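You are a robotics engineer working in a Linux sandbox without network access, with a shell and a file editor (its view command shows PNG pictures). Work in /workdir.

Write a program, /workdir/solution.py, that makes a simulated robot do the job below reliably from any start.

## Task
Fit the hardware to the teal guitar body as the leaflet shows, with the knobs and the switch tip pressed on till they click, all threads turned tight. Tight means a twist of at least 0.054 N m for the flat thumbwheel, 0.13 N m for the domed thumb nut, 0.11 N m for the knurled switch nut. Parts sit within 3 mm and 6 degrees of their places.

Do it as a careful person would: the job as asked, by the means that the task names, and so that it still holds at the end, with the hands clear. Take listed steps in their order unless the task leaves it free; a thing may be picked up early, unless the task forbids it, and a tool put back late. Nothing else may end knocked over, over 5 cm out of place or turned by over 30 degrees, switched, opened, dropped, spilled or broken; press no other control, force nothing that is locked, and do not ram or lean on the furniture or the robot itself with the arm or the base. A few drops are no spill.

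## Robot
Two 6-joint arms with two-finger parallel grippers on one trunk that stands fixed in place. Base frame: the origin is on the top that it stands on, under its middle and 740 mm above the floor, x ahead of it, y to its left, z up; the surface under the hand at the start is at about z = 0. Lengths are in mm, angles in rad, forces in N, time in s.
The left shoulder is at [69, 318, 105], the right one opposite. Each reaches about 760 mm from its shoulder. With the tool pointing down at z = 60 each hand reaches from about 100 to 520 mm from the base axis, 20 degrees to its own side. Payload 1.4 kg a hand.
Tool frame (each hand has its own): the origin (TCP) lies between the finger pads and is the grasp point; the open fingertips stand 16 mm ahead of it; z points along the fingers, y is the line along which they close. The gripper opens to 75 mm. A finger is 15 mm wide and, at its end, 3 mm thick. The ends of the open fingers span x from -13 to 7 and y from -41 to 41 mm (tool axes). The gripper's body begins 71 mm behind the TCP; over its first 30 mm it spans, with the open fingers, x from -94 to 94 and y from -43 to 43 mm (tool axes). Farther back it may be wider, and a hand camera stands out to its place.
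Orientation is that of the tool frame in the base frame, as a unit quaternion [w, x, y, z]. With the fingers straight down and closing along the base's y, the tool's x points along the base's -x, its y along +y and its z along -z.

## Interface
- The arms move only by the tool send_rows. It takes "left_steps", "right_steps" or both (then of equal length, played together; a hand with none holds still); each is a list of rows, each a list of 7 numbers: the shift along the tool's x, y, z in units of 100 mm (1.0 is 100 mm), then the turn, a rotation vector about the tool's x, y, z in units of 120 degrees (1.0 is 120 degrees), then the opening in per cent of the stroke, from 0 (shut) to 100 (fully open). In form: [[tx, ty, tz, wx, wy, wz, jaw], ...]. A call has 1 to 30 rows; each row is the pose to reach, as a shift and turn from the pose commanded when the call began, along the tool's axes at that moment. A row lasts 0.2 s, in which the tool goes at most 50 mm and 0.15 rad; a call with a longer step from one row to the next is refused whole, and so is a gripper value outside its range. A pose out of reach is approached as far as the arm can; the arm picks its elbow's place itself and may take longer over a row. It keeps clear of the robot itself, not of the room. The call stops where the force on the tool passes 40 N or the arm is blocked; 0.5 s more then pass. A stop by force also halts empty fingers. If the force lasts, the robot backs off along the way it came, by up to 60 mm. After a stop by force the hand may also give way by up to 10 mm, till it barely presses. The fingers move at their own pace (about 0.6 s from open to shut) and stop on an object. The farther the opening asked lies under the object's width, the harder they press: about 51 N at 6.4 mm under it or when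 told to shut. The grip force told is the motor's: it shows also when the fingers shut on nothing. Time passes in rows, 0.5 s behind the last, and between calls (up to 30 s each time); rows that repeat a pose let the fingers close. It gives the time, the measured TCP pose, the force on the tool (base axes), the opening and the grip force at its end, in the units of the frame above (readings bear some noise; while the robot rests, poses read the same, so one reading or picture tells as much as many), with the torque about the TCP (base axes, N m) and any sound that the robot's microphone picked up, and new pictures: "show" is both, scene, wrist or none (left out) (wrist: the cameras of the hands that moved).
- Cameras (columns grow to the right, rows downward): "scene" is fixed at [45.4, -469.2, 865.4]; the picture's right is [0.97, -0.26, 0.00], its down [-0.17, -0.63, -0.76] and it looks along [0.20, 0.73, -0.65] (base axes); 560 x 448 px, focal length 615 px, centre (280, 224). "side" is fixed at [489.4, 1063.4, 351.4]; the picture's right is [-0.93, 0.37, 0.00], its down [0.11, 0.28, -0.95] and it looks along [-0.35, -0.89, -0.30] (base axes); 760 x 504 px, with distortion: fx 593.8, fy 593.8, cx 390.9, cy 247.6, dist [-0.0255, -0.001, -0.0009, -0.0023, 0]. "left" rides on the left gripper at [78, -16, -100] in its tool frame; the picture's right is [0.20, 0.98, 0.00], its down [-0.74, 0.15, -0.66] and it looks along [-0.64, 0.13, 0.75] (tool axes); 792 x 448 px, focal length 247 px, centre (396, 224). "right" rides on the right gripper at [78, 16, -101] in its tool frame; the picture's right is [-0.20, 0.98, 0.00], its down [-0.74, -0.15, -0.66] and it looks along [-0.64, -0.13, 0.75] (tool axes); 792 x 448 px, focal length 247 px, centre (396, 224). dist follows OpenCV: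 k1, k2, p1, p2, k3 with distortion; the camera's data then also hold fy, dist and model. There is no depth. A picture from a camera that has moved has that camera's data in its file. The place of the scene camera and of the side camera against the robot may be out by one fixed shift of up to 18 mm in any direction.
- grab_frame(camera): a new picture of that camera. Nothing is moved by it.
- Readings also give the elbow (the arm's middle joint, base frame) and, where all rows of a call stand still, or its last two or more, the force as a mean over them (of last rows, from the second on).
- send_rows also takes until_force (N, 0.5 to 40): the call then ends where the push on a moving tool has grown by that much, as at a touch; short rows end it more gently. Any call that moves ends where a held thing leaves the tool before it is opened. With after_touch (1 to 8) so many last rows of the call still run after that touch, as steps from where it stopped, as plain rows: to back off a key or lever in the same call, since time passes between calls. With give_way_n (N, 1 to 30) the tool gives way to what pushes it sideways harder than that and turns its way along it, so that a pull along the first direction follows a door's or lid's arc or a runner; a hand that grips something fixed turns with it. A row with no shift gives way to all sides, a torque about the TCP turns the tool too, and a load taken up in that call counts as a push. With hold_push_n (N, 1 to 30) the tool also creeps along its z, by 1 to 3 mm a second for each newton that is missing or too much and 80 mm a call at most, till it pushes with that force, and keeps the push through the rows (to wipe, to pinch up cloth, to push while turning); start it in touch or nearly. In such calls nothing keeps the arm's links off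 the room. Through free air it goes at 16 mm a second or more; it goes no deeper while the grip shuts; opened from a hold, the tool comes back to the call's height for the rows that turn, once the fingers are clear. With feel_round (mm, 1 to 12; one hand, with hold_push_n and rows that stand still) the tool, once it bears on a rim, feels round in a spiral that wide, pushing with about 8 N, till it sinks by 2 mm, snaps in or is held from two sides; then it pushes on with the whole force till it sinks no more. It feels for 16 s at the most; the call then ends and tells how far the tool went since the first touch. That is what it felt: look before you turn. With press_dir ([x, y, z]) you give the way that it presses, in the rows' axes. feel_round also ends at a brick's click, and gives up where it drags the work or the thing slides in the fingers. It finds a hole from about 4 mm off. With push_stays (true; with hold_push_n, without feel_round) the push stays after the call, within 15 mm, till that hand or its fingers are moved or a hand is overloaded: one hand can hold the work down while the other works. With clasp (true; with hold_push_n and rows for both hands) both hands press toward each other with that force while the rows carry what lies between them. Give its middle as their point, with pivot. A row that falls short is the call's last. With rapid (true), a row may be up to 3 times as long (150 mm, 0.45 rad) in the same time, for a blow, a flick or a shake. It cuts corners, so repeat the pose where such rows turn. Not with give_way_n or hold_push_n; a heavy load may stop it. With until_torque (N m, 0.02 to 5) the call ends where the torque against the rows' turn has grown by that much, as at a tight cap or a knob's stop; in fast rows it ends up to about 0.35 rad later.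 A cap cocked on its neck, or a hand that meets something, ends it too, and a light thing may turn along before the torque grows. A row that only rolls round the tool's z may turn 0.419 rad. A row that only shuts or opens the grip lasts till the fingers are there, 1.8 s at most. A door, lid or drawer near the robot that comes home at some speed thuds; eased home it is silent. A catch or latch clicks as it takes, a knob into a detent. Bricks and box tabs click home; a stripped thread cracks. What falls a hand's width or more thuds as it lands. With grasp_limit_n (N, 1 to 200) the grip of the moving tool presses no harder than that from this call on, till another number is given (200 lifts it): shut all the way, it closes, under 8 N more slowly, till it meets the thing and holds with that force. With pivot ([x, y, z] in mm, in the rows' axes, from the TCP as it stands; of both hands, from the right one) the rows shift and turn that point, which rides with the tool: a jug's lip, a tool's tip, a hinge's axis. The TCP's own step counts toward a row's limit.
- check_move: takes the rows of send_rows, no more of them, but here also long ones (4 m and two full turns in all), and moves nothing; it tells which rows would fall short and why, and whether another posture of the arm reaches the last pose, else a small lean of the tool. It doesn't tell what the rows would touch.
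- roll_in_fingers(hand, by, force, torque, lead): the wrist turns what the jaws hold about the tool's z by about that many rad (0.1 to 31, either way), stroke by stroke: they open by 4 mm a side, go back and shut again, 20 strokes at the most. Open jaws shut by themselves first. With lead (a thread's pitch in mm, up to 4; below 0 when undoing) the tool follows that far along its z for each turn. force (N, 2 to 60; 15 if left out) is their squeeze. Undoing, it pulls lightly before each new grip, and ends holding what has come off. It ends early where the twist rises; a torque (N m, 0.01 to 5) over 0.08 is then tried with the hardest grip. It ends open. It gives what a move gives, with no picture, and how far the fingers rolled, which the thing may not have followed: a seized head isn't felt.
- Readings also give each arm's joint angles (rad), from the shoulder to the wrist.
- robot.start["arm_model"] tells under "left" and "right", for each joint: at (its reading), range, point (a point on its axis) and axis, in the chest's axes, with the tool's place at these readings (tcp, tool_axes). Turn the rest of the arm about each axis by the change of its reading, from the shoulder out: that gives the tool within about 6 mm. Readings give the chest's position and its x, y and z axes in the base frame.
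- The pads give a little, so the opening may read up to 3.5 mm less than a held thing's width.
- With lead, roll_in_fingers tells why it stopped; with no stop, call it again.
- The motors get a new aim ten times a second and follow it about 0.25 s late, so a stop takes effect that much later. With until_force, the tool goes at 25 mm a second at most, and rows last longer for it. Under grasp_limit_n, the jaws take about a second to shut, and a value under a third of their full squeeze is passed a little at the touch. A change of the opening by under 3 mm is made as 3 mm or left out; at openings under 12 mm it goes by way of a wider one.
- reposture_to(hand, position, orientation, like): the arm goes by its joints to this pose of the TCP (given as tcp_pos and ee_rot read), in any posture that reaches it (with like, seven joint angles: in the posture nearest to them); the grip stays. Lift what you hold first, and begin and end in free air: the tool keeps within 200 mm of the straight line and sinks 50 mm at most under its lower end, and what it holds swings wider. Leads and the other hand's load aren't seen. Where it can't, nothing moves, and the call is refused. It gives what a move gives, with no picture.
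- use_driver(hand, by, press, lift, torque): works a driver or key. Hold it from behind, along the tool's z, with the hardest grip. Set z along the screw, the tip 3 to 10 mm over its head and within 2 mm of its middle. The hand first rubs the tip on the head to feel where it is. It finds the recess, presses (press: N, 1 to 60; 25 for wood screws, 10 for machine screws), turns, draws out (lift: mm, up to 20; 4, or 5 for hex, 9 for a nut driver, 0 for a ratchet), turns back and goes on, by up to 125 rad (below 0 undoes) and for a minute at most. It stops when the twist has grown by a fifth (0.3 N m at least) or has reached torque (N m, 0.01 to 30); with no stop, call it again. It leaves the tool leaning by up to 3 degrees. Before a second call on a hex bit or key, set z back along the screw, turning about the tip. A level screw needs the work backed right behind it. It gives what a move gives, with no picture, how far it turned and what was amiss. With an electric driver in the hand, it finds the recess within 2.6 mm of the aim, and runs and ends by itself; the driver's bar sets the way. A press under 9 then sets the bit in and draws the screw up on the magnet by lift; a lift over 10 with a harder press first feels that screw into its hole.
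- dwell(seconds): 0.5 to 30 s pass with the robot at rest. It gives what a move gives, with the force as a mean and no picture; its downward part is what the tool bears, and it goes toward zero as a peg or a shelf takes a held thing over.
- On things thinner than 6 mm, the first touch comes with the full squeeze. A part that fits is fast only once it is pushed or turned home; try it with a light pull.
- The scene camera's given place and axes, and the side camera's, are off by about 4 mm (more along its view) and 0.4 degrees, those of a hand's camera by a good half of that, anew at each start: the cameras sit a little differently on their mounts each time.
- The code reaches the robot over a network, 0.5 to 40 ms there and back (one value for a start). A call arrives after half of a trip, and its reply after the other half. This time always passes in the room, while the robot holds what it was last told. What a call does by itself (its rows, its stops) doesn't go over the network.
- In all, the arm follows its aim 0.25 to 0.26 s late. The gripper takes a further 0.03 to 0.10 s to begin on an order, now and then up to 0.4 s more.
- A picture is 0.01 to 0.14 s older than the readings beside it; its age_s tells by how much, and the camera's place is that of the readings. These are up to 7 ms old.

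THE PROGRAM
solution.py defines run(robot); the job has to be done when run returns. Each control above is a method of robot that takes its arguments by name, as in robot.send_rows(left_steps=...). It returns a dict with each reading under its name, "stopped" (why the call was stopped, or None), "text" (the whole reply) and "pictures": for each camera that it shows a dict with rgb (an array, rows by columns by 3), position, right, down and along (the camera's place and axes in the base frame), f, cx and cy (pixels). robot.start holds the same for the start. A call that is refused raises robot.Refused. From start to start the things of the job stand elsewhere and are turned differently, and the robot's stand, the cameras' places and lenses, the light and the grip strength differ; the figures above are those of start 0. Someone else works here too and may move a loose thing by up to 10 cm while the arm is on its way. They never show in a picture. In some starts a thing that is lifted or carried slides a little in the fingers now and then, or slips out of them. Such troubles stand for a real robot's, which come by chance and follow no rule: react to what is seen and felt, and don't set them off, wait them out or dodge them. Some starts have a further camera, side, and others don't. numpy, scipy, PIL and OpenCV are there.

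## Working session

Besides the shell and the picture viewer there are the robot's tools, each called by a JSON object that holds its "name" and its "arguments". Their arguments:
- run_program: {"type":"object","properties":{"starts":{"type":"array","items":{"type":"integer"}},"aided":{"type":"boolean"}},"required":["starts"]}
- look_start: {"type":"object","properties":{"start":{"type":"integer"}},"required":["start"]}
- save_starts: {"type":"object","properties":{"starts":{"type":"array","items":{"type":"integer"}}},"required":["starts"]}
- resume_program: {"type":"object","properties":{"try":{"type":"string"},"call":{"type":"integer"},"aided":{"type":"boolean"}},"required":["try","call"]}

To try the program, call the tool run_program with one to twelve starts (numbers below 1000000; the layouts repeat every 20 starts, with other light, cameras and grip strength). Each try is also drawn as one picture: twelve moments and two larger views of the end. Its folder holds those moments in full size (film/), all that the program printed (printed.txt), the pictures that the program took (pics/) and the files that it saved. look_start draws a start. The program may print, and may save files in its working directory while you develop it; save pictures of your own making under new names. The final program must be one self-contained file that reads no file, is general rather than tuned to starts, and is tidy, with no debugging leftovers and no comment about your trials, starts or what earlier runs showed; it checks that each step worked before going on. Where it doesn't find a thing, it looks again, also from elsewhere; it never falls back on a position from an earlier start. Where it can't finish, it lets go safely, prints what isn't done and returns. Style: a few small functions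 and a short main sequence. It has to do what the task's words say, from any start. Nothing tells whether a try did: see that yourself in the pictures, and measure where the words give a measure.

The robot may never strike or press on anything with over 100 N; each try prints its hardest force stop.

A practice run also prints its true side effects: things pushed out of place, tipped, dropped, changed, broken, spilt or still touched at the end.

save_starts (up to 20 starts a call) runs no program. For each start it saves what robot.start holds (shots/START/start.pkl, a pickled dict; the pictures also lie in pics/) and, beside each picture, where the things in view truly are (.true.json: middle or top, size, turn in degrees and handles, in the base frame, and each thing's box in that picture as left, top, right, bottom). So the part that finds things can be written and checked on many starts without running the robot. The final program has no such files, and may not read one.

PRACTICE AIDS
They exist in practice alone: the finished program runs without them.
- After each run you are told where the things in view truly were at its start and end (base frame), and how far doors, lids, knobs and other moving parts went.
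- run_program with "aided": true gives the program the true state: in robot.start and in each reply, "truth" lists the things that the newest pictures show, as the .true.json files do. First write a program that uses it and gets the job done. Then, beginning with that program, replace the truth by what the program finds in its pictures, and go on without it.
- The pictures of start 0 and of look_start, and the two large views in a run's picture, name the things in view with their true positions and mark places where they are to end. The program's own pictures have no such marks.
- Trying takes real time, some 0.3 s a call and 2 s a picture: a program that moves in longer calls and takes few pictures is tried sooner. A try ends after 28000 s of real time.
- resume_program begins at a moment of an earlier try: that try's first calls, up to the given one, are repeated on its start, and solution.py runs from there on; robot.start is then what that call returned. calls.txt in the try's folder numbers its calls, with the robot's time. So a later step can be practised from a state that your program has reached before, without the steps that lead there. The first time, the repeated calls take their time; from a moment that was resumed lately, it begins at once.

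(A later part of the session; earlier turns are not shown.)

```bash
cd /workdir/src; cat 90_main.py; cat 70_fetch.py
```

```text
# ------------------------------------------------------------------ the job

def is_on(bench, step):
    return len(bench.fitted) > LEAFLET.index(step)


def put_on(bench, arm, step):
    """Put the held part on its place and make it fast there."""
    insert(bench, arm, step)
    bench.fitted.append(Part(step.kind, step.pose(step.seat)))
    try:
        if not step.starts_on_top:
            lower(bench, arm, step)
        if step.clicks:
            click_on(arm)
        if step.torque:
            screw(bench, arm, step)
    finally:
        let_go(arm, step.kind.size[1] + 9)


def inspect(bench, arm, step):
    """The height at which a part stands on its place. A doubtful look is repeated from other sides."""
    looks = [seen_height(bench, see_body(bench, arm), step)]
    for roll in (50, -50):
        match, height = looks[-1]
        if match > 0.6 and height < step.seat + 3:
            return height
        place = apply(bench.body, [*step.at, 0])[:2]
        arm.go_over(shift(*place) @ turn(bearing(place - arm.foot) + roll))
        looks.append(seen_height(bench, see_body(bench, arm), step))
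    match, height = max(looks)
    if match < 0.5:
        bench.fitted.pop()
        look_round(bench, arm, step.kind)
        raise Trouble(f'the {step.kind.name} is not on its place')
    return height


def fit_part(bench, step):
    """Do one step of the leaflet, or what is left of it, and check it."""
    arm, lean = choose_arm(bench, step)
    log('    arm', arm.side, lean)
    if is_on(bench, step):
        arm.go_over(stroke_of(bench, arm, step)[0])
        inspect(bench, arm, step)
        (screw_again if step.torque else press_home)(bench, arm, step)
    else:
        if not arm.load:
            fetch(bench, arm, step.kind, lean)
            checkpoint(bench, step)
        put_on(bench, arm, step)
    if inspect(bench, arm, step) > step.seat + 3 or step.clicks and not arm.clicked:
        raise Trouble(f'the {step.kind.name} is not home')


def free_hands(bench):
    """Stand on the bench what a hand still holds, and open the fingers."""
    for arm in bench.arms:
        if arm.load:
            arm.set_fingers(0)
        if arm.load and arm.gap > 2:
            hand_over(bench, arm, arm)
        elif arm.load:
            kind, arm.load = arm.load.kind, None
            look_round(bench, arm, kind)
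        elif arm.opening == 0:
            let_go(arm, min(arm.gap + 9, STROKE))


def persist(action, tries):
    """Do something, and begin it anew as long as it runs into trouble."""
    for _ in range(tries):
        try:
            return action()
        except Trouble as trouble:
            log('TROUBLE', trouble)
            reason = trouble
    raise Lost(reason)


def do_step(bench, step):
    free_hands(bench)
    fit_part(bench, step)


def set_up(arms):
    """Find the body, the leaflet behind it and the parts."""
    body = study_body(arms[::-1], find_body(arms))
    bench = Bench(arms, body, body @ LEAFLET_FOOT)
    calibrated(bench)
    survey(bench, KINDS, 0)
    return bench


def withdraw(arms, bench):
    """Put down what is still held, and take the hands clear."""
    with contextlib.suppress(Lost):
        if bench:
            persist(lambda: free_hands(bench), 3)
    for arm in arms:
        with contextlib.suppress(Lost):
            persist(arm.rise, 3)


def run(robot):
    arms = [Arm(robot, 'left'), Arm(robot, 'right')]
    arms[0].partner, arms[1].partner = arms[::-1]
    bench, to_do = None, list(LEAFLET)
    try:
        bench = persist(lambda: set_up(arms), 2)
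        while to_do:
            checkpoint(bench, to_do[0])
            persist(lambda: do_step(bench, to_do[0]), 12)
            to_do.pop(0)
    except Lost as reason:
        print(f'Stopped because {reason}. Not fitted:', ', '.join(step.kind.name for step in to_do))
    withdraw(arms, bench)


# ------------------------------------------------------------------ fetching parts

# Where the left hand looks for parts from: distance and direction from the arm's foot, roll and stoop.
STATIONS = [(300, 0, -90), (250, -15, -90), (200, -30, -110), (270, -50, -45), (200, -60, -45), (175, -50, 0, 20),
            (200, -45, 0), (380, -25, 0), (250, -15, 45), (175, 0, 0, 20), (230, 5, 45), (200, 30, 110), (320, 45, 60),
            (350, 30, 45), (400, 15, 0), (200, 45, -45), (175, 50, 0, 20)]


@dataclass
class Bench:
    """What is known of the workplace."""
    arms: list
    body: np.ndarray
    leaflet: np.ndarray                          # the left end of its foot; it leans back along x
    loose: list = field(default_factory=list)    # parts that lie about
    fitted: list = field(default_factory=list)   # parts in their places, in the body's frame
    ground: list = field(default_factory=list)   # points that are known to be on the bench
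    missed: list = field(default_factory=list)   # poses from which a hand did not get a part
    awkward: list = field(default_factory=list)  # parts as they lay when they had to be moved first

    def body_outline(self):
        return apply(self.body, np.pad(BODY_OUTLINE, ((0, 0), (0, 1))))[:, :2]

    def from_body(self, points):
        """How far points lie from the body, as seen from above."""
        flat = apply(inv(self.body), points).reshape(-1, 3)
        return np.reshape([-cv2.pointPolygonTest(BODY_OUTLINE, (x, y), True) - BODY_ROUNDING for x, y, _ in flat],
                          np.shape(points)[:-1])

    def from_leaflet(self, points):
        x, y, z = apply(inv(self.leaflet), points).T
        return np.maximum(0.58 * z - x, y)

    def room(self, points, but=None):
        """The least distance between the points of a hand and the things round it."""
        pegs = [Part(TIP, shift(*at, 10)) for at in [SWITCH, *POSTS, *STUDS]] + [Part(TIP, shift(*at, -4)) for at in POTS]
        things = [part for part in self.loose if part is not but]
        things += [Part(part.kind, self.body @ part.pose) for part in self.fitted + pegs]
        gaps = [self.from_leaflet(points)]
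        if points[:, 2].min() < BODY_HEIGHT - 15:
            gaps.append(np.maximum(self.from_body(points), points[:, 2] - BODY_HEIGHT))
        return np.min(gaps + [np.maximum(part.distance(points), points[:, 2] - part.top) for part in things])

    def note(self, sightings):
        """Add parts that were seen to the known ones."""
        self.loose = sift([part for part in sightings if self.from_leaflet(part.pose[:3, 3]) > 15
                           and self.from_body(part.pose[:3, 3]) > 0] + self.loose)
        self.ground += [part.place for part in self.loose if part.score > 0.85]
        for part in self.loose:
            part.pose = upright(part.pose)


def survey(bench, kinds, round_number):
    """Look over the bench for parts; every round looks from other places."""
    arm, sightings = bench.arms[0], []
    arm.get_ready(STROKE)
    for radius, out, *turns in STATIONS:
        with contextlib.suppress(Trouble):
            view = look_from(arm, radius + 12 * np.sin(2 * round_number), out + 9 * np.sin(round_number), *turns)
            sightings += parts_in(view, kinds, min(0.62, 0.67 - 0.05 * round_number))
    bench.loose = [part for part in bench.loose if part.kind not in kinds]
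    bench.note(sightings)


def find(bench, kind):
    for round_number in range(1, 5):
        for part in bench.loose:
            if part.kind in rests_of(kind):
                return part
        if round_number < 4:
            survey(bench, rests_of(kind), round_number)
    raise Lost(f'the {kind.name} was not found')


def strays(bench, views, kind, area):
    """Parts of a kind that some views show in an area, on the bench or on the body, however they lie."""
    known = [Part(part.kind, bench.body @ part.pose) for part in bench.fitted] + bench.loose
    for view, rest, on_body in itertools.product(views, rests_of(kind), (False, True)):
        for part in matches(view, rest, shift(*area[:2, 3], BODY_HEIGHT) if on_body else area, (130, 130)):
            if (part.score > 0.6 and (bench.from_body(part.pose[:3, 3]) < 0) == on_body
                    and all(other.distance(part.pose[:3, 3]) > 0 for other in known)
                    and (on_body or has_finish(view, rest, inv(view.camera) @ part.pose))):
                yield seen_in_all(views, part)


def look_round(bench, arm, kind, heading=(0, 0, 0)):
    """Look from several sides for a part that has gone astray near a hand.
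    If it lies on its side, a likely heading tells one end from the other."""
    area, views = shift(*arm.hand[:2, 3], arm.table), []
    arm.get_ready(STROKE)
    for ahead, roll in ((0, 0), (-20, 80), (60, 0), (-20, -80), (-60, 0)):
        with contextlib.suppress(Trouble):
            joints = arm.over(area @ turn(bearing(area[:2, 3] - arm.foot) + roll) @ shift(ahead))
            if bench.from_leaflet(apply(arm.hand_at(joints), hand_points(STROKE))).min() > 15:
                arm.travel(joints)
                views.append(arm.look())
    found = [part for part in strays(bench, views, kind, area) if part.score > 0.5]
    found.sort(key=lambda part: 0.1 * (part.kind.tipped == 90 and part.pose[:3, 0] @ heading < 0) - part.merit)
    log('    dropped', [(part.kind.tipped, *part.pose[:3, 3].round().tolist(), round(float(part.score), 2)) for part in found[:12]])
    bench.loose[:0] = found[:1]


def opening_for(kind):
    return kind.size[1] + 14


def grips(bench, arm, part, leans):
    """Poses of a hand round a part, with a fingertip level with its foot, each with its awkwardness.
    The hand is tipped back and aside by one of some pairs of angles."""
    kind, outward, opening = part.kind, part.place - arm.foot, opening_for(part.kind)
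    places = (0, -25, 25) if kind.size[0] > 3 * kind.size[1] else (0,)
    for roll, along, (back, aside) in itertools.product(range(0, 360, 15 if kind.round else 180), places, leans):
        sideways = abs(np.sin(rad(aside)))
        hand = part.pose @ shift(along, 0, sideways * opening / 2) @ turn(roll) @ turn(aside, (1, 0, 0)) @ leant(back)
        away = abs((bearing(hand[:3, 0]) - bearing(outward) + 180) % 360 - 180)
        if away < 118 and norm(outward) < 680 and sideways * (kind.size[1] + 7) < kind.size[2] - 2:
            crowding = np.exp(-bench.room(apply(hand, hand_points(opening)), part) / 2.5)
            misses = sum(norm(untwist(inv(miss) @ hand) / spread(15, 15, 15, 8, 20)) < 1 for miss in bench.missed)
            yield 60 * sideways + 50 * crowding + 12 * misses + abs(along) / 2 + away / 60, hand


def can_turn_over(kind, held):
    """Whether a hand stays off the bench when it stands a part on its edge."""
    return apply(kind.on_edge() @ inv(held), GRIPPER)[:, 2].min() > 2


def good_grip(bench, arm, part, lean):
    """The best pose of a hand, tipped back by lean, for taking a part; or None.
    A part that has fallen over is taken in such a way that the hand can turn it over."""
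    kind = part.kind
    leans = [lean] if not kind.tipped else [36, -36] if kind.small else [0]
    choices = [(cost, hand) for cost, hand in grips(bench, arm, part, [(back, 0) for back in leans])
               if cost < 18 and (not kind.tipped or can_turn_over(kind, inv(hand) @ part.pose))]
    return next((hand for _, hand in sorted(choices, key=lambda choice: choice[0]) if arm.berth(hand) == BERTH), None)


def any_grip(bench, part):
    """An arm that gets at a part, with its fingers pointing outward or in under the robot; and the pose of its hand."""
    choices = []
    for arm in bench.arms:
        arm.get_ready(opening_for(part.kind))
        way = arm.to_robot(part.pose) if norm(part.place - arm.foot) < 400 else part.place - arm.foot
        choices += [(cost + tilt(hand), arm, hand) for cost, hand in
                    grips(bench, arm, part, itertools.product(span(36, 6), span(24, 6))) if hand[:2, 2] @ way <= 0]
    least, best = 130, None
    for cost, arm, hand in sorted(choices, key=lambda choice: choice[0]):
        if cost < least:
            cost += 4 * (BERTH - arm.berth(hand))
        if cost < least:
            least, best = cost, (arm, hand)
    if best is None:
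        bench.loose.remove(part)
        raise Trouble(f'the {part.kind.name} is out of reach')
    return best


def see_standing(view, part, reach):
    """Bring up to date where a part stands, given its height."""
    kind = part.kind
    rough = view.snap(kind, inv(view.camera) @ part.pose, span(reach), span(reach))
    fit = view.fit(kind.shape, rough, spread(1, 1, 0.01, 0.01, 0.01 if kind.round else 2), (3, 2, 2))
    log('    part', show(view.camera @ fit.pose), 'like %.2f' % view.likeness(kind, fit.pose))
    if view.likeness(kind, fit.pose) < 0.4:
        raise Trouble(f'the {kind.name} is no longer where it was')
    part.pose = upright(view.camera @ fit.pose)


def spot_again(view, part):
    """Look for a part where it was last seen."""
    kind, height = part.kind, part.pose[2, 3]
    nudged = view.camera @ view.snap(kind, inv(view.camera) @ part.pose, span(12, 1), span(12, 1))
    near = [seen for seen in [match(view, kind, nudged), *matches(view, kind, shift(*part.pose[:3, 3]), (75, 75))]
            if norm(seen.place - part.place) < max(20, kind.size[0] / 3) and seen.score > 0.5]
    if not near:
        raise Trouble(f'the {kind.name} is no longer where it was')
    best = max(near, key=lambda seen: seen.score).pose
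    turned = 0 if kind.round else (bearing(best[:3, 0]) - bearing(part.pose[:3, 0]) + 90) % 180 - 90
    log('    spot', show(best), 'score %.2f moved' % max(seen.score for seen in near), best[:2, 3] - part.place, turned)
    part.pose = shift(*best[:2, 3], height) @ turn(bearing(part.pose[:3, 0]) + turned)


def lowest_tip(arm):
    return apply(arm.hand, [(x, y * arm.gap / 2, 0) for x in (-6, 6) for y in (-1, 1)])[:, 2].min()


def land_round(arm, part, grip):
    """Set the open fingertips down on both sides of a part, on what it stands on."""
    kind, level = part.kind, part.pose[2, 3]
    arm.move(*[poised(part.pose @ grip, max(HOVER, kind.size[2] + 10))] * 3, step=20)
    view = arm.look()
    spot_again(view, part)
    sightline = part.pose[:3, 3] - view.camera[:3, 3]
    for _ in range(4):
        for height, step in ((kind.size[2] + 12, 10), (max(kind.size[2] + 2, 12), 8), (6, 6)):
            arm.move(poised(part.pose @ grip, height), step=step)
        arm.press(3, 5)
        if lowest_tip(arm) > level + 5:
            arm.press(3, 5)
        landed = lowest_tip(arm) < level + max(7, 0.45 * kind.size[2])
        if landed:
            part.pose[:3, 3] += sightline * (lowest_tip(arm) - part.pose[2, 3]) / sightline[2]
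        see_standing(arm.look(), part, 6)
        off = (inv(part.pose @ grip) @ arm.hand)[:2, 3]
        log('    landed', landed, off)
        if landed and norm(off) < (3.5 if kind.round else 5):
            return
        arm.lift(kind.size[2] + 14)
    raise Trouble(f'the fingers do not get round the {kind.name}')


def close_on(arm, part, grip, height):
    """Shut the fingers on a part, at a height over its foot; returns how it should lie in the hand."""
    kind, on_bench = part.kind, part.pose[2, 3] < BODY_HEIGHT / 2
    if on_bench:
        part.pose[2, 3] = arm.table
    land_round(arm, part, grip)
    if on_bench:
        arm.table = (arm.table + part.pose[2, 3]) / 2
    raised = shift(z=height) @ arm.hand
    for _ in range(3):
        if raised[2, 3] - arm.hand[2, 3] > 1.2:
            arm.move(raised, step=5)
    held = inv(arm.hand) @ part.pose
    arm.set_fingers(0)
    least = 3 if kind.tipped else kind.size[1] - 3.7
    if not least < arm.gap < kind.size[1] + 2 + abs(held[1, 2]) * kind.size[2]:
        raise Trouble(f'the fingers missed the {kind.name}')
    if height:
        arm.press(3, 3)
        held[2, 3] = (inv(arm.hand) @ part.pose)[2, 3] - 0.6
    held = turn(np.degrees(np.arcsin(held[1, 2])), (1, 0, 0)) @ held
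    return shift(y=-held[1, 3]) @ held @ turn(90 - (bearing(held[:3, 0]) + 90) % 180)


def take(bench, arm, part, hand, height=0):
    """Pick a part up."""
    arm.go_over(hand)
    bench.loose.remove(part)
    try:
        arm.load = Part(part.kind, close_on(arm, part, inv(part.pose) @ hand, height))
    except Trouble:
        bench.missed.append(hand)
        arm.set_fingers(opening_for(part.kind))
        look_round(bench, arm, part.kind)
        raise
    arm.taken = arm.hand
    arm.lift(HOVER)


def see_load(arm, view, tolerance=1.2):
    """How a part lies in the hand. It may have shifted along the pads, but by no more than a tolerance."""
    load = arm.load
    rough = view.snap(load.kind, inv(arm.mount) @ load.pose, span(4), [0])
    fit = view.fit(load.kind.shape, rough, spread(1, 0.25, 0.01, 0.01, 0.01 if load.kind.round else 0.4), (3, 2, 2))
    log('    held', load.pose[:3, 3], show(arm.mount @ fit.pose), 'like %.2f sup %.2f' % (view.likeness(load.kind, fit.pose), fit.support))
    pose = arm.mount @ fit.pose
    if view.likeness(load.kind, fit.pose) < 0.3 or norm(pose[:3, 3] - load.pose[:3, 3]) > tolerance:
        raise Trouble(f'the {load.kind.name} slid in the fingers')
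    return pose


def let_go(arm, opening):
    arm.load = None
    arm.set_fingers(opening)
    arm.lift(30)


def free_spots(bench, kind, arms):
    """Poses on the bench with room for a part, in easy reach of some arms; the best first."""
    ground = cv2.convexHull(np.float32([*bench.ground, *bench.body_outline(), bench.arms[0].foot, (0, 0)]))
    poses = np.array([shift(x, y) @ turn(yaw) for x in range(110, 420, 20) for y in range(-140, 600, 20)
                      if np.hypot(x, y) > 135 and all(200 < norm(arm.foot - [x, y]) < 425 for arm in arms)
                      and cv2.pointPolygonTest(ground, (x, y), True) > kind.size[0] / 2 + 10
                      for yaw in range(0, 360, 30)])
    sole = kind.footprint()[::3]
    soles = np.array([apply(pose, np.vstack([sole * [x, y, 1] for x in (1, 0.5, 0) for y in (1, 0)])) for pose in poses])
    shunned = bench.loose + [part for part in bench.awkward if part.kind is kind]
    free = np.hstack([bench.from_body(soles[:, :len(sole)]), *(part.distance(soles) for part in shunned)]).min(1)
    farthest = np.max([norm(poses[:, :2, 3] - arm.foot, axis=1) for arm in arms], axis=0)
    return poses[[k for k in np.argsort(abs(farthest - 280) / 20 - np.minimum(free, 35)) if free[k] > 12]]


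def resting_pose(bench, giver, taker, lean):
    """The pose of a hand for standing its load on a free spot, from which an arm can take it well; or else for
    putting it back. A part that had fallen over is stood on an edge, so that it drops on to its next side."""
    kind, held = giver.load.kind, giver.load.pose
    stances = [kind.on_edge(), shift()] if kind.tipped and can_turn_over(kind, held) else [shift()]
    for stance, pose in itertools.product(stances, free_spots(bench, kind, (giver, taker))):
        hand = pose @ stance @ inv(held)
        if (giver.joints_for(hand) is not None and bench.room(giver.underside(hand, opening_for(kind))) > 8
                and giver.berth(hand) == BERTH and good_grip(bench, taker, Part(kind, pose), lean) is not None):
            return shift(z=giver.table) @ hand
    return giver.taken


def hand_over(bench, giver, taker, lean=0):
    """Set a held part down for an arm to take."""
    kind, hand = giver.load.kind, resting_pose(bench, giver, taker, lean)
    giver.go_over(hand)
    giver.move(poised(hand, HOVER), shift(z=10) @ hand)
    giver.press(5, 6)
    pose = giver.hand @ giver.load.pose
    log('    set down', show(pose))
    let_go(giver, kind.size[1] + 9)
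    if tilt(pose) > 30:
        look_round(bench, giver, kind, pose[:3, 0] * (1 if kind.tipped == 180 else -1))
    else:
        bench.loose.insert(0, Part(kind, upright(pose)))


def fetch(bench, arm, kind, lean):
    """Get an upright part into a hand that is tipped back by lean, by way of a better spot if need be."""
    for _ in range(4):
        part = find(bench, kind)
        taker = bench.arms[0] if part.kind.tipped else arm
        taker.get_ready(opening_for(part.kind))
        giver, hand = taker, good_grip(bench, taker, part, lean)
        if hand is None:
            giver, hand = any_grip(bench, part)
            take(bench, giver, part, hand)
            bench.awkward.append(part)
        else:
            take(bench, taker, part, hand, part.kind.grip)
            if not part.kind.tipped:
                arm.load.pose = see_load(arm, arm.look(), 2.2)
                return
        hand_over(bench, giver, taker, lean)
    raise Trouble(f'the {kind.name} is not ready to be taken')
```

```bash
cd /workdir/src; cat 40_arm.py; cat 60_parts.py
```

```text
# ------------------------------------------------------------------ arms

JOINTS = [0, 1, 3, 4, 5, 6]
STROKE = 75.0
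ROW_UNITS = np.r_[[100] * 3, rad([120] * 3)]
TRAVEL_HEIGHT, HOVER = 110.0, 36.0
SWING_RADIUS = 430.0    # within which a hand and its load pass clear of the leaflet
BERTH = 12.0
LEAST_BEND = 0.55       # rad; with a straighter elbow the hand wanders
PARKING = {'left': 40, 'right': 0}
LINK_MASSES = np.array([0, 1.5, 1.0, 0.5, 0.4, 0.8])
# Joint offsets, sag per N m, the hand's seat and the arm's foot, as far as they are likely to be off.
LIKELY_ERRORS = np.r_[rad([2] * 6), rad([0.3] * 6), spread(0.5, 0.5, 0.5, 0.3, 0.3), spread(0.5, 0.5, 0.5, 0.1, 0.1)]


def squared(pose):
    """The pose with exactly square axes."""
    left, _, right = np.linalg.svd(pose[:3, :3])
    return np.block([[left @ right, pose[:3, 3:]], [pose[3]]])


class Arm:
    """One arm. Its poses are true ones: the errors of its readings are allowed for."""

    def __init__(self, robot, side):
        self.robot, self.side, self.reply = robot, side, robot.start
        model, chest = robot.start['arm_model'][side], np.array(robot.start['chest position'])
        self.zero, self.limits, self.pivots, self.axes = (np.array(model[key], float)[JOINTS]
                                                          for key in ('at', 'range', 'point', 'axis'))
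        self.pivots += chest
        self.limits[2, 0] = LEAST_BEND
        self.flange = shift(*model['tcp'] + chest)
        self.flange[:3, :3] = np.transpose(model['tool_axes'])
        self.flange = squared(self.flange) @ inv(TCP)
        picture = robot.start['pictures'][side]
        camera = shift(*picture['position'])
        camera[:3, :3] = np.c_[picture['right'], picture['down'], picture['along']]
        self.mount = inv(self.reading) @ squared(camera)
        self.errors = np.zeros(len(LIKELY_ERRORS))
        self.opening, self.partner, self.clicked = STROKE, None, False
        self.table = 0.0    # the height at which its fingertips meet the bench
        self.load = None    # the part that it holds, in the hand's frame
        self.taken = None   # the pose in which it took that

    joints = property(lambda self: np.array(self.reply[self.side + '_joint angles'])[JOINTS])
    gap = property(lambda self: self.reply[self.side + '_finger_gap'])
    force = property(lambda self: np.array(self.reply[self.side + '_contact_force']))
    reading = property(lambda self: self.chain(self.joints)[0])
    hand = property(lambda self: self.hand_at(self.joints))
    foot = property(lambda self: self.pivots[0, :2])

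    def chain(self, joints):
        """The hand's pose, the joints' axes and points on them, as the robot reckons them."""
        pose, axes, pivots = np.eye(4), [], []
        for angle, axis, pivot in zip(joints - self.zero, self.axes, self.pivots):
            axes.append(pose[:3, :3] @ axis)
            pivots.append(apply(pose, pivot))
            step = twist([0, 0, 0, *axis * angle])
            step[:3, 3] = pivot - step[:3, :3] @ pivot
            pose = pose @ step
        return pose @ self.flange, np.array(axes), np.array(pivots)

    def hand_at(self, joints):
        offsets, sag, seat, foot = self.errors.reshape(4, 6)
        pose, axes, pivots = self.chain(joints)
        centres = (pivots + np.vstack([pivots[1:], apply(pose, [-10, 0, 75])])) / 2
        levers = np.triu(np.ones((6, 6))) * LINK_MASSES
        moments = levers @ centres - levers.sum(1)[:, None] * pivots
        torques = (axes * np.cross(moments, [0, 0, -9.81e-3])).sum(1)
        pose = self.chain(joints + offsets + sag * torques)[0] @ twist(seat)
        return shift(*self.foot) @ twist(foot) @ shift(*-self.foot) @ pose

    def joints_for(self, goal, margin=0.0):
        """Joint readings that put the hand at a pose, or None if it is out of reach."""
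        if norm(goal[:2, 3] - self.foot) > 680:
            return None
        out = bearing(goal[:2, 3] - self.foot)
        roll = (bearing(goal[:3, 0]) - out + 180) % 360 - 180
        joints = np.array([rad(out) * self.axes[0, 2], 0.5, 1.4, 1.2, 1.57, rad(roll) * np.sign(self.axes[5, 2])])
        for _ in range(25):
            pose, (_, axes, pivots) = self.hand_at(joints), self.chain(joints)
            error = np.r_[goal[:3, 3] - pose[:3, 3], 200 * untwist(goal @ inv(pose))[3:]]
            if norm(error) < 0.05:
                inside = (joints > self.limits[:, 0] + margin) & (joints < self.limits[:, 1] - margin)
                return joints if inside.all() else None
            slopes = np.c_[np.cross(axes, pose[:3, 3] - pivots), 200 * axes].T
            step = np.linalg.solve(slopes.T @ slopes + 10 * np.eye(6), slopes.T @ error)
            joints = joints + step / max(1, abs(step).max() / 0.4)
        return None

    def underside(self, goal, opening):
        """Points on the hand at a pose, and under its wrist."""
        wrist = [disc(35, z - 42, x, y)[::5] for x, y, z in self.chain(self.solve(goal))[2][3:]]
        return np.vstack([apply(goal, hand_points(opening)), *wrist])

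    def to_robot(self, pose):
        """The way from a pose to the nearest thing of the robot's that stands on the bench."""
        return min((foot - pose[:2, 3] for foot in (self.foot, self.partner.foot, np.zeros(2))), key=norm)

    def rows(self, start, poses):
        moves = [np.zeros(6)]
        for pose in poses:
            move = untwist(inv(start @ TCP) @ pose @ TCP)
            if norm(move[3:] - moves[-1][3:]) > np.pi:
                move[3:] *= 1 - 2 * np.pi / norm(move[3:])
            moves.append(move)
        return [[*map(float, move / ROW_UNITS), self.opening / STROKE * 100] for move in moves[1:]]

    def play(self, waypoints, step=47, **options):
        """Command straight lines through poses, given as the robot reckons them, in rows no longer than step.
        The arm keeps its present lag."""
        poses = [self.reading]
        for waypoint in waypoints:
            poses += line(poses[-1], waypoint, step, 0.42 if options.get('rapid') else 0.14)
        for first in range(0, len(poses) - 1, 30):
            rows = self.rows(poses[first], poses[first + 1:first + 31])
            try:
                self.reply = self.robot.send_rows(**{self.side + '_steps': rows}, **options)
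            except self.robot.Refused as refusal:
                raise Trouble(f'a move was refused: {refusal}')
            self.clicked |= any(sound in self.reply['text'] for sound in ('snap', 'click'))
            if self.reply['stopped'] and 'until_torque' in options and 'torque' in self.reply['stopped']:
                return
            if self.reply['stopped']:
                raise Trouble(f"the {self.side} hand {self.reply['stopped']}")
            if 'would meet' in self.reply['text'] and norm((self.reading - poses[:first + 31][-1])[:3, 3]) > 12:
                raise Cramped(f'the robot is in the way of its {self.side} hand')

    def solve(self, goal):
        joints = self.joints_for(goal, -0.2)
        if joints is None:
            raise Trouble('a pose is out of reach')
        return joints

    def reckoned(self, goal):
        return self.chain(self.solve(goal))[0]

    def move(self, *goals, step=30, **options):
        """Go through poses in straight lines."""
        self.play([self.reckoned(goal) for goal in goals], step, **options)

    def slant(self, goal):
        """A small turn of every joint that raises the hand 9 mm over a pose, and tilts it as little as that allows."""
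        joints = self.solve(goal)
        pose, axes, pivots = self.chain(joints)
        tilts = np.array(list(itertools.product(span(4), repeat=3)))
        slopes = np.c_[np.cross(axes, pose[:3, 3] - pivots), axes].T
        turns = np.linalg.solve(slopes, np.c_[np.zeros_like(tilts) + [0, 0, 9], rad(tilts)].T).T
        beyond = np.maximum(self.limits[:, 0] - joints - 3 * turns, joints + 3 * turns - self.limits[:, 1]).max(1)
        least = np.minimum(np.degrees(abs(turns)).min(1), 0.8)
        return turns[np.argmax(least - norm(tilts, axis=1) / 20 - 9 * np.maximum(beyond + 0.02, 0))]

    def steer(self, aim, sight):
        """Come down on a pose from above. Every joint keeps turning one way, so that its friction stays the same,
        and the aim is corrected by sight on the way."""
        slant = self.slant(aim())
        self.swing(self.solve(aim()) + 3 * slant)
        for share, rows in ((2, 2), (1, 4), (0.35, 4), (0, 3)):
            route = np.linspace(self.joints, self.solve(aim()) + share * slant, rows + 1)
            self.play([self.chain(joints)[0] for joints in route[1:]])
            if 0 < share < 2:
                sight()
        log('    off', show(inv(aim()) @ self.hand))

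    def berth(self, goal):
        """How far the hand stays from meeting the robot itself if it comes down on a pose: BERTH at most,
        and minus infinity if it cannot get there."""
        way, stages = self.to_robot(goal) / norm(self.to_robot(goal)), []
        for nearer, height in ((0, HOVER), (0, 6), (0, 0), (BERTH / 3, 0), (BERTH / 1.5, 0), (BERTH, 0)):
            pose = shift(*nearer * way) @ (poised(goal, height) if height else goal)
            stages.append(self.joints_for(pose, 0 if nearer else 0.04))
            if stages[-1] is None:
                return -np.inf
        if not self.partner.load:
            self.partner.park()
        try:
            route = [*np.linspace(self.over(self.hand), self.over(goal), 6), *stages]
            rows = self.rows(self.reading, [self.chain(joints)[0] for joints in route])
            text = self.robot.check_move(**{self.side + '_steps': rows})['text']
        except (Trouble, self.robot.Refused):
            return -np.inf
        short = re.search(r'short: row (\d+)', text)
        if not short or 'the other arm' in text and self.partner.load:
            return BERTH
        return {10: 0, 11: BERTH / 3, 12: BERTH / 1.5}.get(int(short[1]), -np.inf)

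    def set_fingers(self, opening):
        self.opening = opening
        self.play([self.reading])

    def get_ready(self, opening):
        self.rise()
        self.set_fingers(opening)

    def bearing_down(self, force):
        return dict(hold_push_n=force, press_dir=(-(self.hand @ TCP)[2, :3]).tolist())

    def press(self, force, rows):
        """Sink till the hand bears down with a force."""
        self.play([self.reading] * rows, **self.bearing_down(force))

    def swing(self, joints):
        """Go by the joints, without dipping on the way."""
        start, poses = self.joints, [self.reading]
        low, high = self.chain(start)[0], self.chain(joints)[0]
        route = []
        for share in np.linspace(0, 1, 121)[1:]:
            between = start + share * (joints - start)
            pose = self.chain(between)[0]
            dip = low[2, 3] + share * (high[2, 3] - low[2, 3]) - pose[2, 3]
            between[1] -= max(dip, 0) / max(norm(pose[:2, 3] - self.foot), 150)
            route.append(self.chain(between)[0])
        for pose, following in zip(route, route[1:]):
            if len(line(poses[-1], following, 24 if self.load else 45, 0.138)) > 1:
                poses.append(pose)
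        self.play(poses[1:] + [high])

    def lift(self, height):
        """Draw the hand back along its fingers, as far as the robot itself leaves room."""
        with contextlib.suppress(Cramped):
            self.swing(self.aloft(self.hand @ shift(z=height)))

    def rise(self):
        """Go up to the height for travelling; and away from the robot itself, if that is in the way."""
        with contextlib.suppress(Trouble):
            if self.hand[2, 3] < HOVER - 10:
                self.lift(HOVER - self.hand[2, 3])
        try:
            if self.hand[2, 3] < TRAVEL_HEIGHT - 10:
                self.swing(self.over(self.hand))
        except Cramped:
            way = self.to_robot(self.hand)
            self.swing(self.over(shift(*-100 * way / norm(way)) @ self.hand))

    def park(self):
        """Leave the middle of the bench to the other arm."""
        if (PARKING[self.side] - bearing(self.hand[:2, 3] - self.foot)) * np.sign(self.foot[1]) > 10:
            self.cross(self.aloft(shift(*self.foot, TRAVEL_HEIGHT) @ turn(PARKING[self.side]) @ shift(280)))

    def travel(self, joints):
        """Go through free air, with the other arm out of the way."""
        self.partner.park()
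        self.cross(joints)

    def cross(self, joints):
        """Rise and swing across the bench, drawn in if it is a long way round."""
        self.rise()
        if abs(joints[0] - self.joints[0]) > 0.15:
            for pose in (self.hand, self.hand_at(joints)):
                out = pose[:2, 3] - self.foot
                if norm(out) > SWING_RADIUS + 35:
                    self.swing(self.aloft(shift(*out * (SWING_RADIUS / norm(out) - 1)) @ pose))
        self.swing(joints)

    def over(self, goal):
        """Joints for travelling over a pose, or beside it if it is close to the arm's foot."""
        out = goal[:2, 3] - self.foot
        return self.aloft(shift(*out * max(0, 200 / norm(out) - 1), TRAVEL_HEIGHT - goal[2, 3]) @ goal)

    def go_over(self, goal):
        self.travel(self.over(goal))

    def aloft(self, goal):
        """Joints that hold the hand at a pose, leaning and rolling as much as that takes."""
        for pose, lean in itertools.product((goal, upright(goal)), [*range(0, 60, 4), *range(-4, -30, -4)]):
            joints = self.joints_for(pointed(pose, goal[:2, 3] - self.foot, lean), np.r_[[0.04] * 5, -2])
            if joints is not None:
                return np.clip(joints, self.limits[:, 0] + 0.04, self.limits[:, 1] - 0.04)
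        raise Trouble('a pose is out of reach')

    def look(self):
        return View(self.robot.grab_frame(camera=self.side)['pictures'][self.side], self)


# ------------------------------------------------------------------ finding loose parts

CELL = 1.25


@functools.lru_cache(None)
def stencil(kind, yaw):
    """The grain of a part's face."""
    half = int(np.hypot(*kind.size[:2]) / 2 / CELL) + 4
    image = np.zeros((4 * (2 * half + 1),) * 2, np.float32)
    for k, outline in enumerate(kind.face):
        corners = (apply(turn(yaw), outline)[:, 1::-1] / CELL + half) * 4 + 1.5
        cv2.fillConvexPoly(image, np.round(corners * 16).astype(np.int32), 0 if k else 1, shift=4)
    image = cv2.resize(cv2.GaussianBlur(image, (0, 0), 1.5), None, fx=0.25, fy=0.25, interpolation=cv2.INTER_AREA)
    lines = grain(image, 0.3)
    return lines / abs(lines).sum()


def likely_places(view, kind, area, reach):
    """Poses within reach of a level frame's origin at which a kind's face matches the view best."""
    xs, ys = (span(half, CELL) for half in reach)
    colour, seen = view.from_above(area @ shift(z=kind.face[0][0, 2]), xs, ys)
    lines = colour_grain(colour) * cv2.erode(seen.astype(np.uint8), np.ones((3, 3)))
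    yaws = [0] if kind.round else range(0, 180, 4)
    size = [cv2.getOptimalDFTSize(n) for n in lines.shape]
    spectrum, matches = fft.fft2(lines.astype(np.complex64), size), []
    for yaw in yaws:
        half = len(stencil(kind, yaw)) // 2
        match = fft.ifft2(spectrum * fft.fft2(stencil(kind, yaw).astype(np.complex64), size).conj()).real
        matches.append(np.roll(match, (half, half), (0, 1))[:len(xs), :len(ys)])
    best, which = np.max(matches, axis=0), np.argmax(matches, axis=0)
    peaks = np.argwhere((best == cv2.dilate(best, np.ones((9, 9)))) & (best > 0.4))
    peaks = sorted(peaks, key=lambda peak: -best[tuple(peak)])[:20 if kind.small else 5]
    return [area @ shift(xs[i], ys[j]) @ turn(yaws[which[i, j]] + flip)
            for i, j in peaks for flip in ((0, 180) if 0 < kind.tipped < 180 else (0,))]


@dataclass(eq=False)
class Part:
    kind: Kind
    pose: np.ndarray
    score: float = 1.0

    place = property(lambda self: self.pose[:2, 3])
    top = property(lambda self: self.pose[2, 3] + self.kind.size[2])

    @property
    def merit(self):
        """Its score, less a doubt if nothing but its outline tells that it has fallen over."""
        return self.score - (0 if self.kind.marks else self.kind.tipped / 600)

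    def distance(self, points):
        """How far points lie from it, as seen from above."""
        local = abs(apply(inv(self.pose), points)[..., :2])
        half = np.array(self.kind.size[:2]) / 2
        return norm(local, axis=-1) - half[0] if self.kind.round else norm(np.maximum(local - half, 0), axis=-1)


def has_finish(view, kind, pose):
    """Whether a thing has a part's colour, and bare bench round it."""
    height = kind.size[2] if kind.tipped else kind.face[0][0, 2]
    rim = kind.footprint(4)
    rim[:, 2] = np.where(rim[:, :2] @ inv(pose)[:2, 3] < 0, height, 0)
    face = kind.face[0] * [*(1 - 3.6 / np.ptp(kind.face[0], axis=0)[:2]), 1]
    rim, face = (view.project(pose, np.vstack([loop, (loop + np.roll(loop, 1, 0)) / 2])) for loop in (rim, face))
    if view.shows(face).mean() < 0.7 or view.shows(rim).mean() < 0.3:
        return False
    rim, face = (tones(sample(view.image, pixels[view.shows(pixels)])) for pixels in (rim, face))
    contrast = np.median(face, 0) - np.median(rim, 0)
    wooden = (abs(rim - view.bench_tones) < [0.8, 0.3, 0.09]).all(1).mean()
    return wooden > 0.6 and (contrast > kind.finish[0]).all() and (contrast < kind.finish[1]).all()


def match(view, kind, rough):
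    """The part that fits a view best, near a rough pose."""
    pose = view.fit(kind.shape, inv(view.camera) @ rough, spread(2, 2, 0.7, 0.2, 2), (3, 2, 2)).pose
    return Part(kind, view.camera @ pose, view.likeness(kind, pose))


def matches(view, kind, area, reach):
    """Things in an area that have the outlines of a kind of part."""
    return [match(view, kind, rough) for rough in likely_places(view, kind, area, reach)]


def seen_in_all(views, part):
    """A part, scored by all the views that show its place."""
    scores = [match(view, part.kind, part.pose).score for view in views
              if view.shows(view.project(inv(view.camera) @ part.pose, part.kind.volume())).mean() > 0.8]
    return Part(part.kind, upright(part.pose), sum(scores) / max(len(scores), 1.5))


def parts_in(view, kinds, least_score):
    """The parts that a view shows standing on the bench."""
    ahead = min(150, view.camera[2, 3] * np.tan(rad(tilt(view.camera))) - 50)
    area = shift(*view.camera[:2, 3]) @ turn(bearing(view.camera[:3, 2])) @ shift(ahead)
    return [part for kind in kinds for part in matches(view, kind, area, (160, 280))
            if part.score > least_score and has_finish(view, kind, inv(view.camera) @ part.pose)]


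def sift(sightings):
    """One part for each thing that was seen, the likeliest first. Big parts rule out small ones in their place."""
    def evidence(part):
        return part.merit + norm([other.merit for other in sightings
                                  if other.kind is part.kind and norm(other.place - part.place) < 12], 8)

    parts = []
    for part in sorted(sightings, key=lambda part: -evidence(part) - 0.2 * np.log(np.prod(part.kind.size))):
        if all(other.distance(part.pose[:3, 3]) > 8 and part.distance(other.pose[:3, 3]) > 8 for other in parts):
            parts.append(part)
    return sorted(parts, key=lambda part: -evidence(part))
```

```bash
cd /workdir/src; cat 10_geometry.py 20_shapes.py
```

```text
"""Fit the hardware to the teal guitar body, in the order of the leaflet.

Everything is measured with the hand cameras, by fitting the outlines of known
shapes to the edges in a picture. Lengths are in mm and angles in degrees.
"""
import contextlib
import functools
import itertools
import re
from dataclasses import dataclass, field

import cv2
import numpy as np
from scipy import fft

inv, norm, rad = np.linalg.inv, np.linalg.norm, np.radians


class Trouble(Exception):
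    """A step did not work out."""


class Cramped(Trouble):
    """The robot is in its own way."""


class Lost(Exception):
    """The job cannot be finished."""


# ------------------------------------------------------------------ poses

def twist(x):
    """The pose for a shift and a rotation vector (rad)."""
    pose = np.eye(4)
    pose[:3, :3], pose[:3, 3] = cv2.Rodrigues(np.array(x[3:], float))[0], x[:3]
    return pose


def untwist(pose):
    return np.r_[pose[:3, 3], cv2.Rodrigues(np.ascontiguousarray(pose[:3, :3]))[0].ravel()]


def shift(x=0.0, y=0.0, z=0.0):
    return twist([x, y, z, 0, 0, 0])


def turn(degrees, axis=(0, 0, 1)):
    return twist([0, 0, 0, *rad(degrees) * np.array(axis, float)])


def apply(pose, points):
    return np.asarray(points) @ pose[:3, :3].T + pose[:3, 3]


def bearing(vector):
    return np.degrees(np.arctan2(vector[1], vector[0]))


def tilt(pose):
    """The angle between a pose's z axis and the vertical."""
    return np.degrees(np.arccos(min(1.0, abs(pose[2, 2]))))


def spread(x, y, z, lean, yaw):
    """Standard deviations of a pose."""
    return np.r_[x, y, z, rad([lean, lean, yaw])]


def span(reach, step=0.5):
    return np.arange(-reach, reach + step / 2, step)


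def upright(pose):
    return shift(*pose[:3, 3]) @ turn(bearing(pose[:3, 0]))


def leant(degrees):
    """A hand's pose, tipped back toward its camera."""
    return turn(-degrees, (0, 1, 0))


def pointed(hand, way, degrees):
    """A hand's pose, leant about the fingertips so that they point a way."""
    heading = rad(bearing(way))
    return shift(*hand[:3, 3]) @ turn(degrees, (np.sin(heading), -np.cos(heading), 0)) @ shift(*-hand[:3, 3]) @ hand


def poised(hand, height):
    """A hand's pose, raised a little and then drawn back along its fingers."""
    return shift(z=6) @ hand @ shift(z=height - 6)


def line(start, end, step, angle):
    """Poses from one to another, in even steps no longer than so many mm and rad."""
    move = untwist(inv(start) @ end)
    count = int(max(norm(move[:3]) / step, norm(move[3:]) / angle)) + 1
    return [start @ twist(move * k / count) for k in range(1, count + 1)]


# ------------------------------------------------------------------ shapes
# A shape is a list of convex point sets: solids, and flat marks such as holes.
# A part stands on its origin, with its long side along x.

def disc(radius, z, x=0.0, y=0.0):
    angle = rad(np.arange(0, 360, 12))
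    return np.c_[x + radius * np.cos(angle), y + radius * np.sin(angle), np.full(30, z)]


def plate(length, width, z, corner=0.0, x=0.0, y=0.0):
    angle = rad(np.arange(7.5, 360, 15))
    rim = np.c_[np.cos(angle), np.sin(angle)]
    rim = np.sign(rim) * [length / 2 - corner, width / 2 - corner] + corner * rim / rim.max()
    return np.c_[rim + [x, y], np.full(24, z)]


def lathe(profile, x=0.0, y=0.0):
    return np.vstack([disc(radius, z, x, y) for radius, z in profile])


def bar(length, width, foot, top, corner=0.0, bevel=0.0, x=0.0, y=0.0):
    return np.vstack([plate(length - 2 * cut, width - 2 * cut, z, max(corner - cut, 0), x, y)
                      for cut, z in ((0, foot), (0, top - bevel), (bevel, top))])


def peg(radius, foot, top, x, y):
    return lathe([(radius, foot), (radius, top - 1), (radius - 0.8, top)], x, y)


# A hand's frame lies between the fingertips, with z up the fingers and x away from the camera.
TCP = shift(z=15) @ turn(180, (0, 1, 0))
FINGER_CUTS = [(-6.1, 5.6, -0.1, 3.1, 1.0), (-5.9, 24.7, 0.4, 5.8, 22.9), (-6.2, 76.7, 4.3, 28.8, 79.0)]
GRIPPER = [(x, y, z) for x, z in ((-94, 86), (0, 86), (38, 86), (76, 86), (94, 86), (0, 125), (44, 125), (44, 170))
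           for y in span(45, 15)]


def fingers(gap):
    """The lower and upper halves of both fingers."""
    cuts = [np.array([[front, gap / 2 + inner, z], [front, gap / 2 + outer, z], [back, gap / 2 + inner, z]])
            for front, back, inner, outer, z in FINGER_CUTS]
    return [np.vstack(cuts[k:k + 2]) * [1, side, 1] for side in (1, -1) for k in (0, 1)]


def hand_points(gap):
    """Points along the edges of the fingers, and of the gripper's body behind them."""
    corners = np.reshape([(x, side * (gap / 2 + y), z) for side in (1, -1) for front, back, inner, outer, z in FINGER_CUTS
                          for x, y in ((front, inner), (front, outer), (back, inner))], (2, 3, 3, 3))
    edges = [corners[:, k] + share * (corners[:, k + 1] - corners[:, k]) for k in (0, 1) for share in np.arange(8) / 8]
    return np.vstack([np.reshape(edges, (-1, 3)), GRIPPER])


# The body's origin is on its top, in the middle of the cavity next to the bridge.
# Its edge is rounded off beyond the outline of the flat top.
BODY_HEIGHT, BODY_ROUNDING = 44.0, 5.0
BODY_OUTLINE = np.float32([
    (-80.2, 153.1), (-104.7, 140.2), (-122.5, 123.8), (-134.9, 104.3), (-141.8, 82.3), (-143, 59.6), (-138.5, 36.4),
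    (-128.9, 11.4), (-98.7, -46.1), (-95.2, -56.5), (-93, -68.3), (-93.6, -81.4), (-98.2, -96.6), (-112, -129.9),
    (-116.1, -149.2), (-115.6, -165.1), (-111.4, -181.2), (-104.6, -193.7), (-95.2, -202.1), (-88.1, -203.8),
    (-79.3, -201.1), (-72, -193.7), (-65.9, -182.4), (-55.4, -156), (-49.7, -148.9), (-45.1, -146.6),
    (-37.5, -148.9), (-24.6, -160), (-13.7, -163.3), (-1.9, -163.4), (27.8, -159.9), (44.8, -161.2), (49.2, -162.4),
    (56.3, -174.2), (61.2, -187.7), (70.6, -227.5), (75.7, -239), (86.3, -248.2), (93.1, -250.3), (100.7, -248.7),
    (104.6, -245.4), (112.8, -234.5), (119.2, -214.9), (121.9, -190.8), (120.3, -167.5), (114.8, -144.4),
    (99.6, -104), (95.2, -86.4), (95, -71.2), (97.9, -56.8), (104.1, -40.6), (128.7, 7.4), (137.4, 29.7),
    (142.8, 51.2), (144.5, 71.9), (143, 91.4), (138.6, 105.5), (132.8, 111.9), (126.7, 113.2), (101.8, 107),
    (90.1, 105.7), (76.6, 108.3), (63.3, 116), (52.1, 125.5), (32.9, 143.8), (22.4, 152), (11.9, 157.7),
    (-0.5, 161.6), (-24.5, 163.7), (-52.3, 160.9)])
LEAFLET_FOOT = shift(168, 335, -BODY_HEIGHT)
BRIDGE_CAVITY, NECK_CAVITY, JACK_CAVITY, SWITCH = (0, 0), (0, -76), (-78, -32), (72, -90)
POSTS, STUDS = [(-37, 46), (37, 46)], [(-41, 88), (41, 88)]
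NECK_POTS, TAIL_POTS = [(-110, 26), (-80, 58)], [(-116, 84), (-82, 122)]
POTS = NECK_POTS + TAIL_POTS
CAVITIES = [plate(71.4, 39.4, 0, 0, *BRIDGE_CAVITY), plate(71.4, 39.4, 0, 0, *NECK_CAVITY),
            plate(19.4, 41.4, 0, 0, *JACK_CAVITY), plate(44, 45.2, 0, 0, 0, -135.7)]
PEGS = ([peg(1.9, 1.9, 22.7, *at) for at in POSTS] + [lathe([(5.1, 0), (5.1, 1.9)], *at) for at in POSTS]
        + [peg(2.9, 2, 11.8, *at) for at in POTS] + [lathe([(4.7, 0), (4.7, 2)], *at) for at in POTS]
        + [peg(2.8, 0, 21.6, *at) for at in STUDS] + [peg(5.7, 0, 11, *SWITCH), peg(1.8, 11, 26.4, *SWITCH)])


# Least and most brightness, warmth and greenness of a finish, against the bench round it.
GOLD, CHROME = ((-9, -9, 0.07), (9, 9, 9)), ((-1, -9, -9), (9, -0.02, 0.04))
BLACK, CREAM = ((-9, -9, -9), (-0.2, 0.12, 0.05)), ((0.15, -9, -9), (9, 0.07, 0.09))
ORANGE, MIXED = ((-0.5, 0.3, -9), (9, 9, 9)), ((-9, -9, -9), (9, 9, 9))


@dataclass(eq=False)
class Kind:
    """A kind of part."""
    name: str
    size: tuple     # length, width and height
    finish: tuple
    solids: list    # the outlines that a camera can rely on
    marks: list     # holes and other flat outlines on them
    face: list      # its level outlines as seen from above, all at about one height
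    grip: float = 0     # the height at which the fingertips hold it
    tipped: float = 0   # how far it has fallen over

    shape = property(lambda self: self.solids + self.marks)
    round = property(lambda self: self.size[0] == self.size[1])
    small = property(lambda self: self.size[0] < 40)

    def footprint(self, margin=0.0, z=0.0):
        length, width = np.add(self.size[:2], 2 * margin)
        return plate(length, width, z, width / 2 if self.round else max(margin, 0) + 2)

    def volume(self):
        return np.vstack([self.footprint(), self.footprint(0, self.size[2])])

    def on_edge(self):
        """The pose on an edge from which it topples toward standing: over an end if it is small, else over a side."""
        pose = turn(70, (0, 1, 0)) if self.small else turn(min(bearing(self.size[:0:-1]) + 14, 66), (1, 0, 0))
        return shift(z=-apply(pose, self.volume())[:, 2].min()) @ pose


def poles(z):
    return [disc(2.6, z, x, y) for x in range(-25, 26, 10) for y in (-9, 9)]


def holes(radius, z, apart):
    return [disc(radius, z, x) for x in (-apart / 2, apart / 2)]


def knob(name, finish):
    return Kind(name, (23.6, 23.6, 16), finish, [lathe([(11.8, 0), (11.8, 13), (11.4, 15)])], [disc(7.1, 16)],
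                [disc(11.6, 15), disc(7.1, 15)])


BOBBINS = [bar(68, 18.6, 2.5, 25.3, 8.7, 0.5, 0, y) for y in (-9.2, 9.2)]
JACK = Kind('jack plate', (55, 28, 18), CHROME, [bar(55, 27.5, 12, 14.5, 12.3, 0.6), plate(54, 26.5, 14.5, 11.8)],
            [disc(3, 18)], [plate(55, 27.3, 14.3, 12.3), disc(3, 14.3)], grip=10)
GOLD_PICKUP = Kind('gold pickup', (70, 38, 26), GOLD, [bar(70, 37.8, 0, 25, 2.6, 1.5)], poles(25.3),
                   [plate(69, 37, 25, 2), *poles(25)], grip=14)
BLACK_PICKUP = Kind('black pickup', (70, 38, 26), BLACK, [bar(69.6, 37.6, 0, 2.5, 1.5), *BOBBINS], poles(25.7),
                    [plate(68, 37, 25.4, 8.7), *poles(25.4)], grip=14)
WASHER = Kind('washer', (34, 34, 4), CREAM, [lathe([(17.1, 0), (17.1, 4)])], [disc(6.2, 4)], [disc(17, 4), disc(6.2, 4)])
WHEEL = Kind('thumbwheel', (21, 21, 6), GOLD, [lathe([(10.6, 0), (10.6, 5.2), (10, 5.8)])],
             [disc(2.2, 5.8), disc(10.3, 5.7)], [disc(10.5, 5.6), disc(2.1, 5.6)])
RING = Kind('ring', (90, 48, 8), CREAM, [bar(90, 47.8, 0, 7.6, 1.3)], [plate(71.5, 39.3, 7.6)],
            [plate(90, 48, 7.6, 1.3), plate(71.5, 39.3, 7.6)])
NUT = Kind('switch nut', (19.5, 19.5, 6), BLACK, [lathe([(9.7, 0), (9.7, 5.8)])], [], [disc(9.7, 3), disc(5.6, 3)])
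TAILPIECE = Kind('tailpiece', (102, 18, 14), CHROME, [bar(102, 18, 11.5, 14, 7, 2.4)], holes(3.3, 14, 82),
                 [plate(101, 17, 13.5, 7), *holes(3.3, 13.5, 82)])
BRIDGE = Kind('bridge', (90, 14, 13), GOLD, [bar(90, 13.8, 0, 10, 6, 1)], holes(2.3, 10, 74),
              [plate(90, 14, 10, 6), *holes(2.3, 10, 74)])
TIP = Kind('switch tip', (10.4, 10.4, 16), CREAM, [lathe([(5.2, 0), (5.2, 13.2), (3.5, 16)])], [], [disc(5.2, 13)])
DOME = Kind('domed nut', (18, 18, 13), CHROME,
            [lathe([(9, 0), (9, 9.3)]), lathe([(9, 9.3), (8, 10.6), (5.5, 12), (0.5, 13)])], [], [disc(9, 9.5)])
ORANGE_KNOB, BLACK_KNOB = knob('orange knob', ORANGE), knob('black knob', BLACK)


def fallen(kind, degrees, solids=None, marks=(), finish=None):
    """The kind of thing that a part is when it has fallen over."""
    solids, rest = solids or kind.solids, turn(-degrees, (0, 1, 0) if kind.small else (1, 0, 0))
    corners = apply(rest, np.vstack(solids))
    length, width, height = size = tuple(np.ceil(np.ptp(corners, axis=0) - 0.1))
    rest = shift(*-corners.min(0) - [length / 2, width / 2, 0]) @ rest
    solids, marks = ([apply(rest, points) for points in shape] for shape in (solids, marks))
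    widest = height / 2 if kind.small and degrees < 180 else height
    face = [plate(length, width, widest, width / 2 if length == width else 2), *marks]
    grip = 0 if kind.small else height / 2 - 1
    return Kind(kind.name, size, finish or kind.finish, solids, marks, face, grip, degrees)


FALLEN = [fallen(JACK, 67, [*JACK.solids, bar(40.7, 18.7, 0, 12, 1)], finish=MIXED),
          fallen(GOLD_PICKUP, 90), fallen(GOLD_PICKUP, 180),
          fallen(BLACK_PICKUP, 90, finish=MIXED), fallen(BLACK_PICKUP, 180, finish=GOLD),
          fallen(TAILPIECE, 90, [bar(102, 18, 0, 14, 7, 2.4)]), fallen(BRIDGE, 90, [*BRIDGE.solids, bar(62, 7, 10, 13)]),
          *[fallen(kind, 90) for kind in (WHEEL, TIP, DOME, ORANGE_KNOB, BLACK_KNOB)],
          fallen(TIP, 180, marks=[disc(2, 0)]),
          fallen(DOME, 180, [lathe([(9, 0), (9, 1)]), disc(0.1, 13)], [disc(2.9, 0)], MIXED),
          *[fallen(kind, 180, marks=[disc(3.1, 0)]) for kind in (ORANGE_KNOB, BLACK_KNOB)]]


@dataclass(eq=False)
class Step:
    """A part and its place on the body."""
    kind: Kind
    at: tuple
    entry: float        # the height of its foot where it meets its peg or rim
    seat: float         # and where it is home
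    yaw: float = 0
    torque: float = 0   # N m that make its thread tight
    clicks: bool = False

    starts_on_top = property(lambda self: self.kind in (NUT, DOME))

    def pose(self, height):
        return shift(*self.at, height) @ turn(self.yaw)


LEAFLET = [Step(JACK, JACK_CAVITY, 0, -12.3, yaw=90), Step(GOLD_PICKUP, BRIDGE_CAVITY, 0, -12.5),
           Step(BLACK_PICKUP, NECK_CAVITY, 0, -12.5),
           Step(WASHER, SWITCH, 11, 0), *[Step(WHEEL, at, 22.7, 1.9, torque=0.054) for at in POSTS],
           *[Step(RING, at, 10, 0) for at in (BRIDGE_CAVITY, NECK_CAVITY)],
           Step(NUT, SWITCH, 11, 4, torque=0.11), Step(TAILPIECE, (0, 88), 21.6, 0), Step(BRIDGE, (0, 46), 22.7, 7.7),
           Step(TIP, SWITCH, 26.4, 15, clicks=True), *[Step(DOME, at, 21.6, 14, torque=0.13) for at in STUDS],
           *[Step(ORANGE_KNOB, at, 11.8, 1, clicks=True) for at in NECK_POTS],
           *[Step(BLACK_KNOB, at, 11.8, 1, clicks=True) for at in TAIL_POTS]]
KINDS = list({step.kind: None for step in LEAFLET})


def rests_of(kind):
    """A kind of part, upright and in the other ways in which it can lie."""
    return [other for other in KINDS + FALLEN if other.name == kind.name]
```

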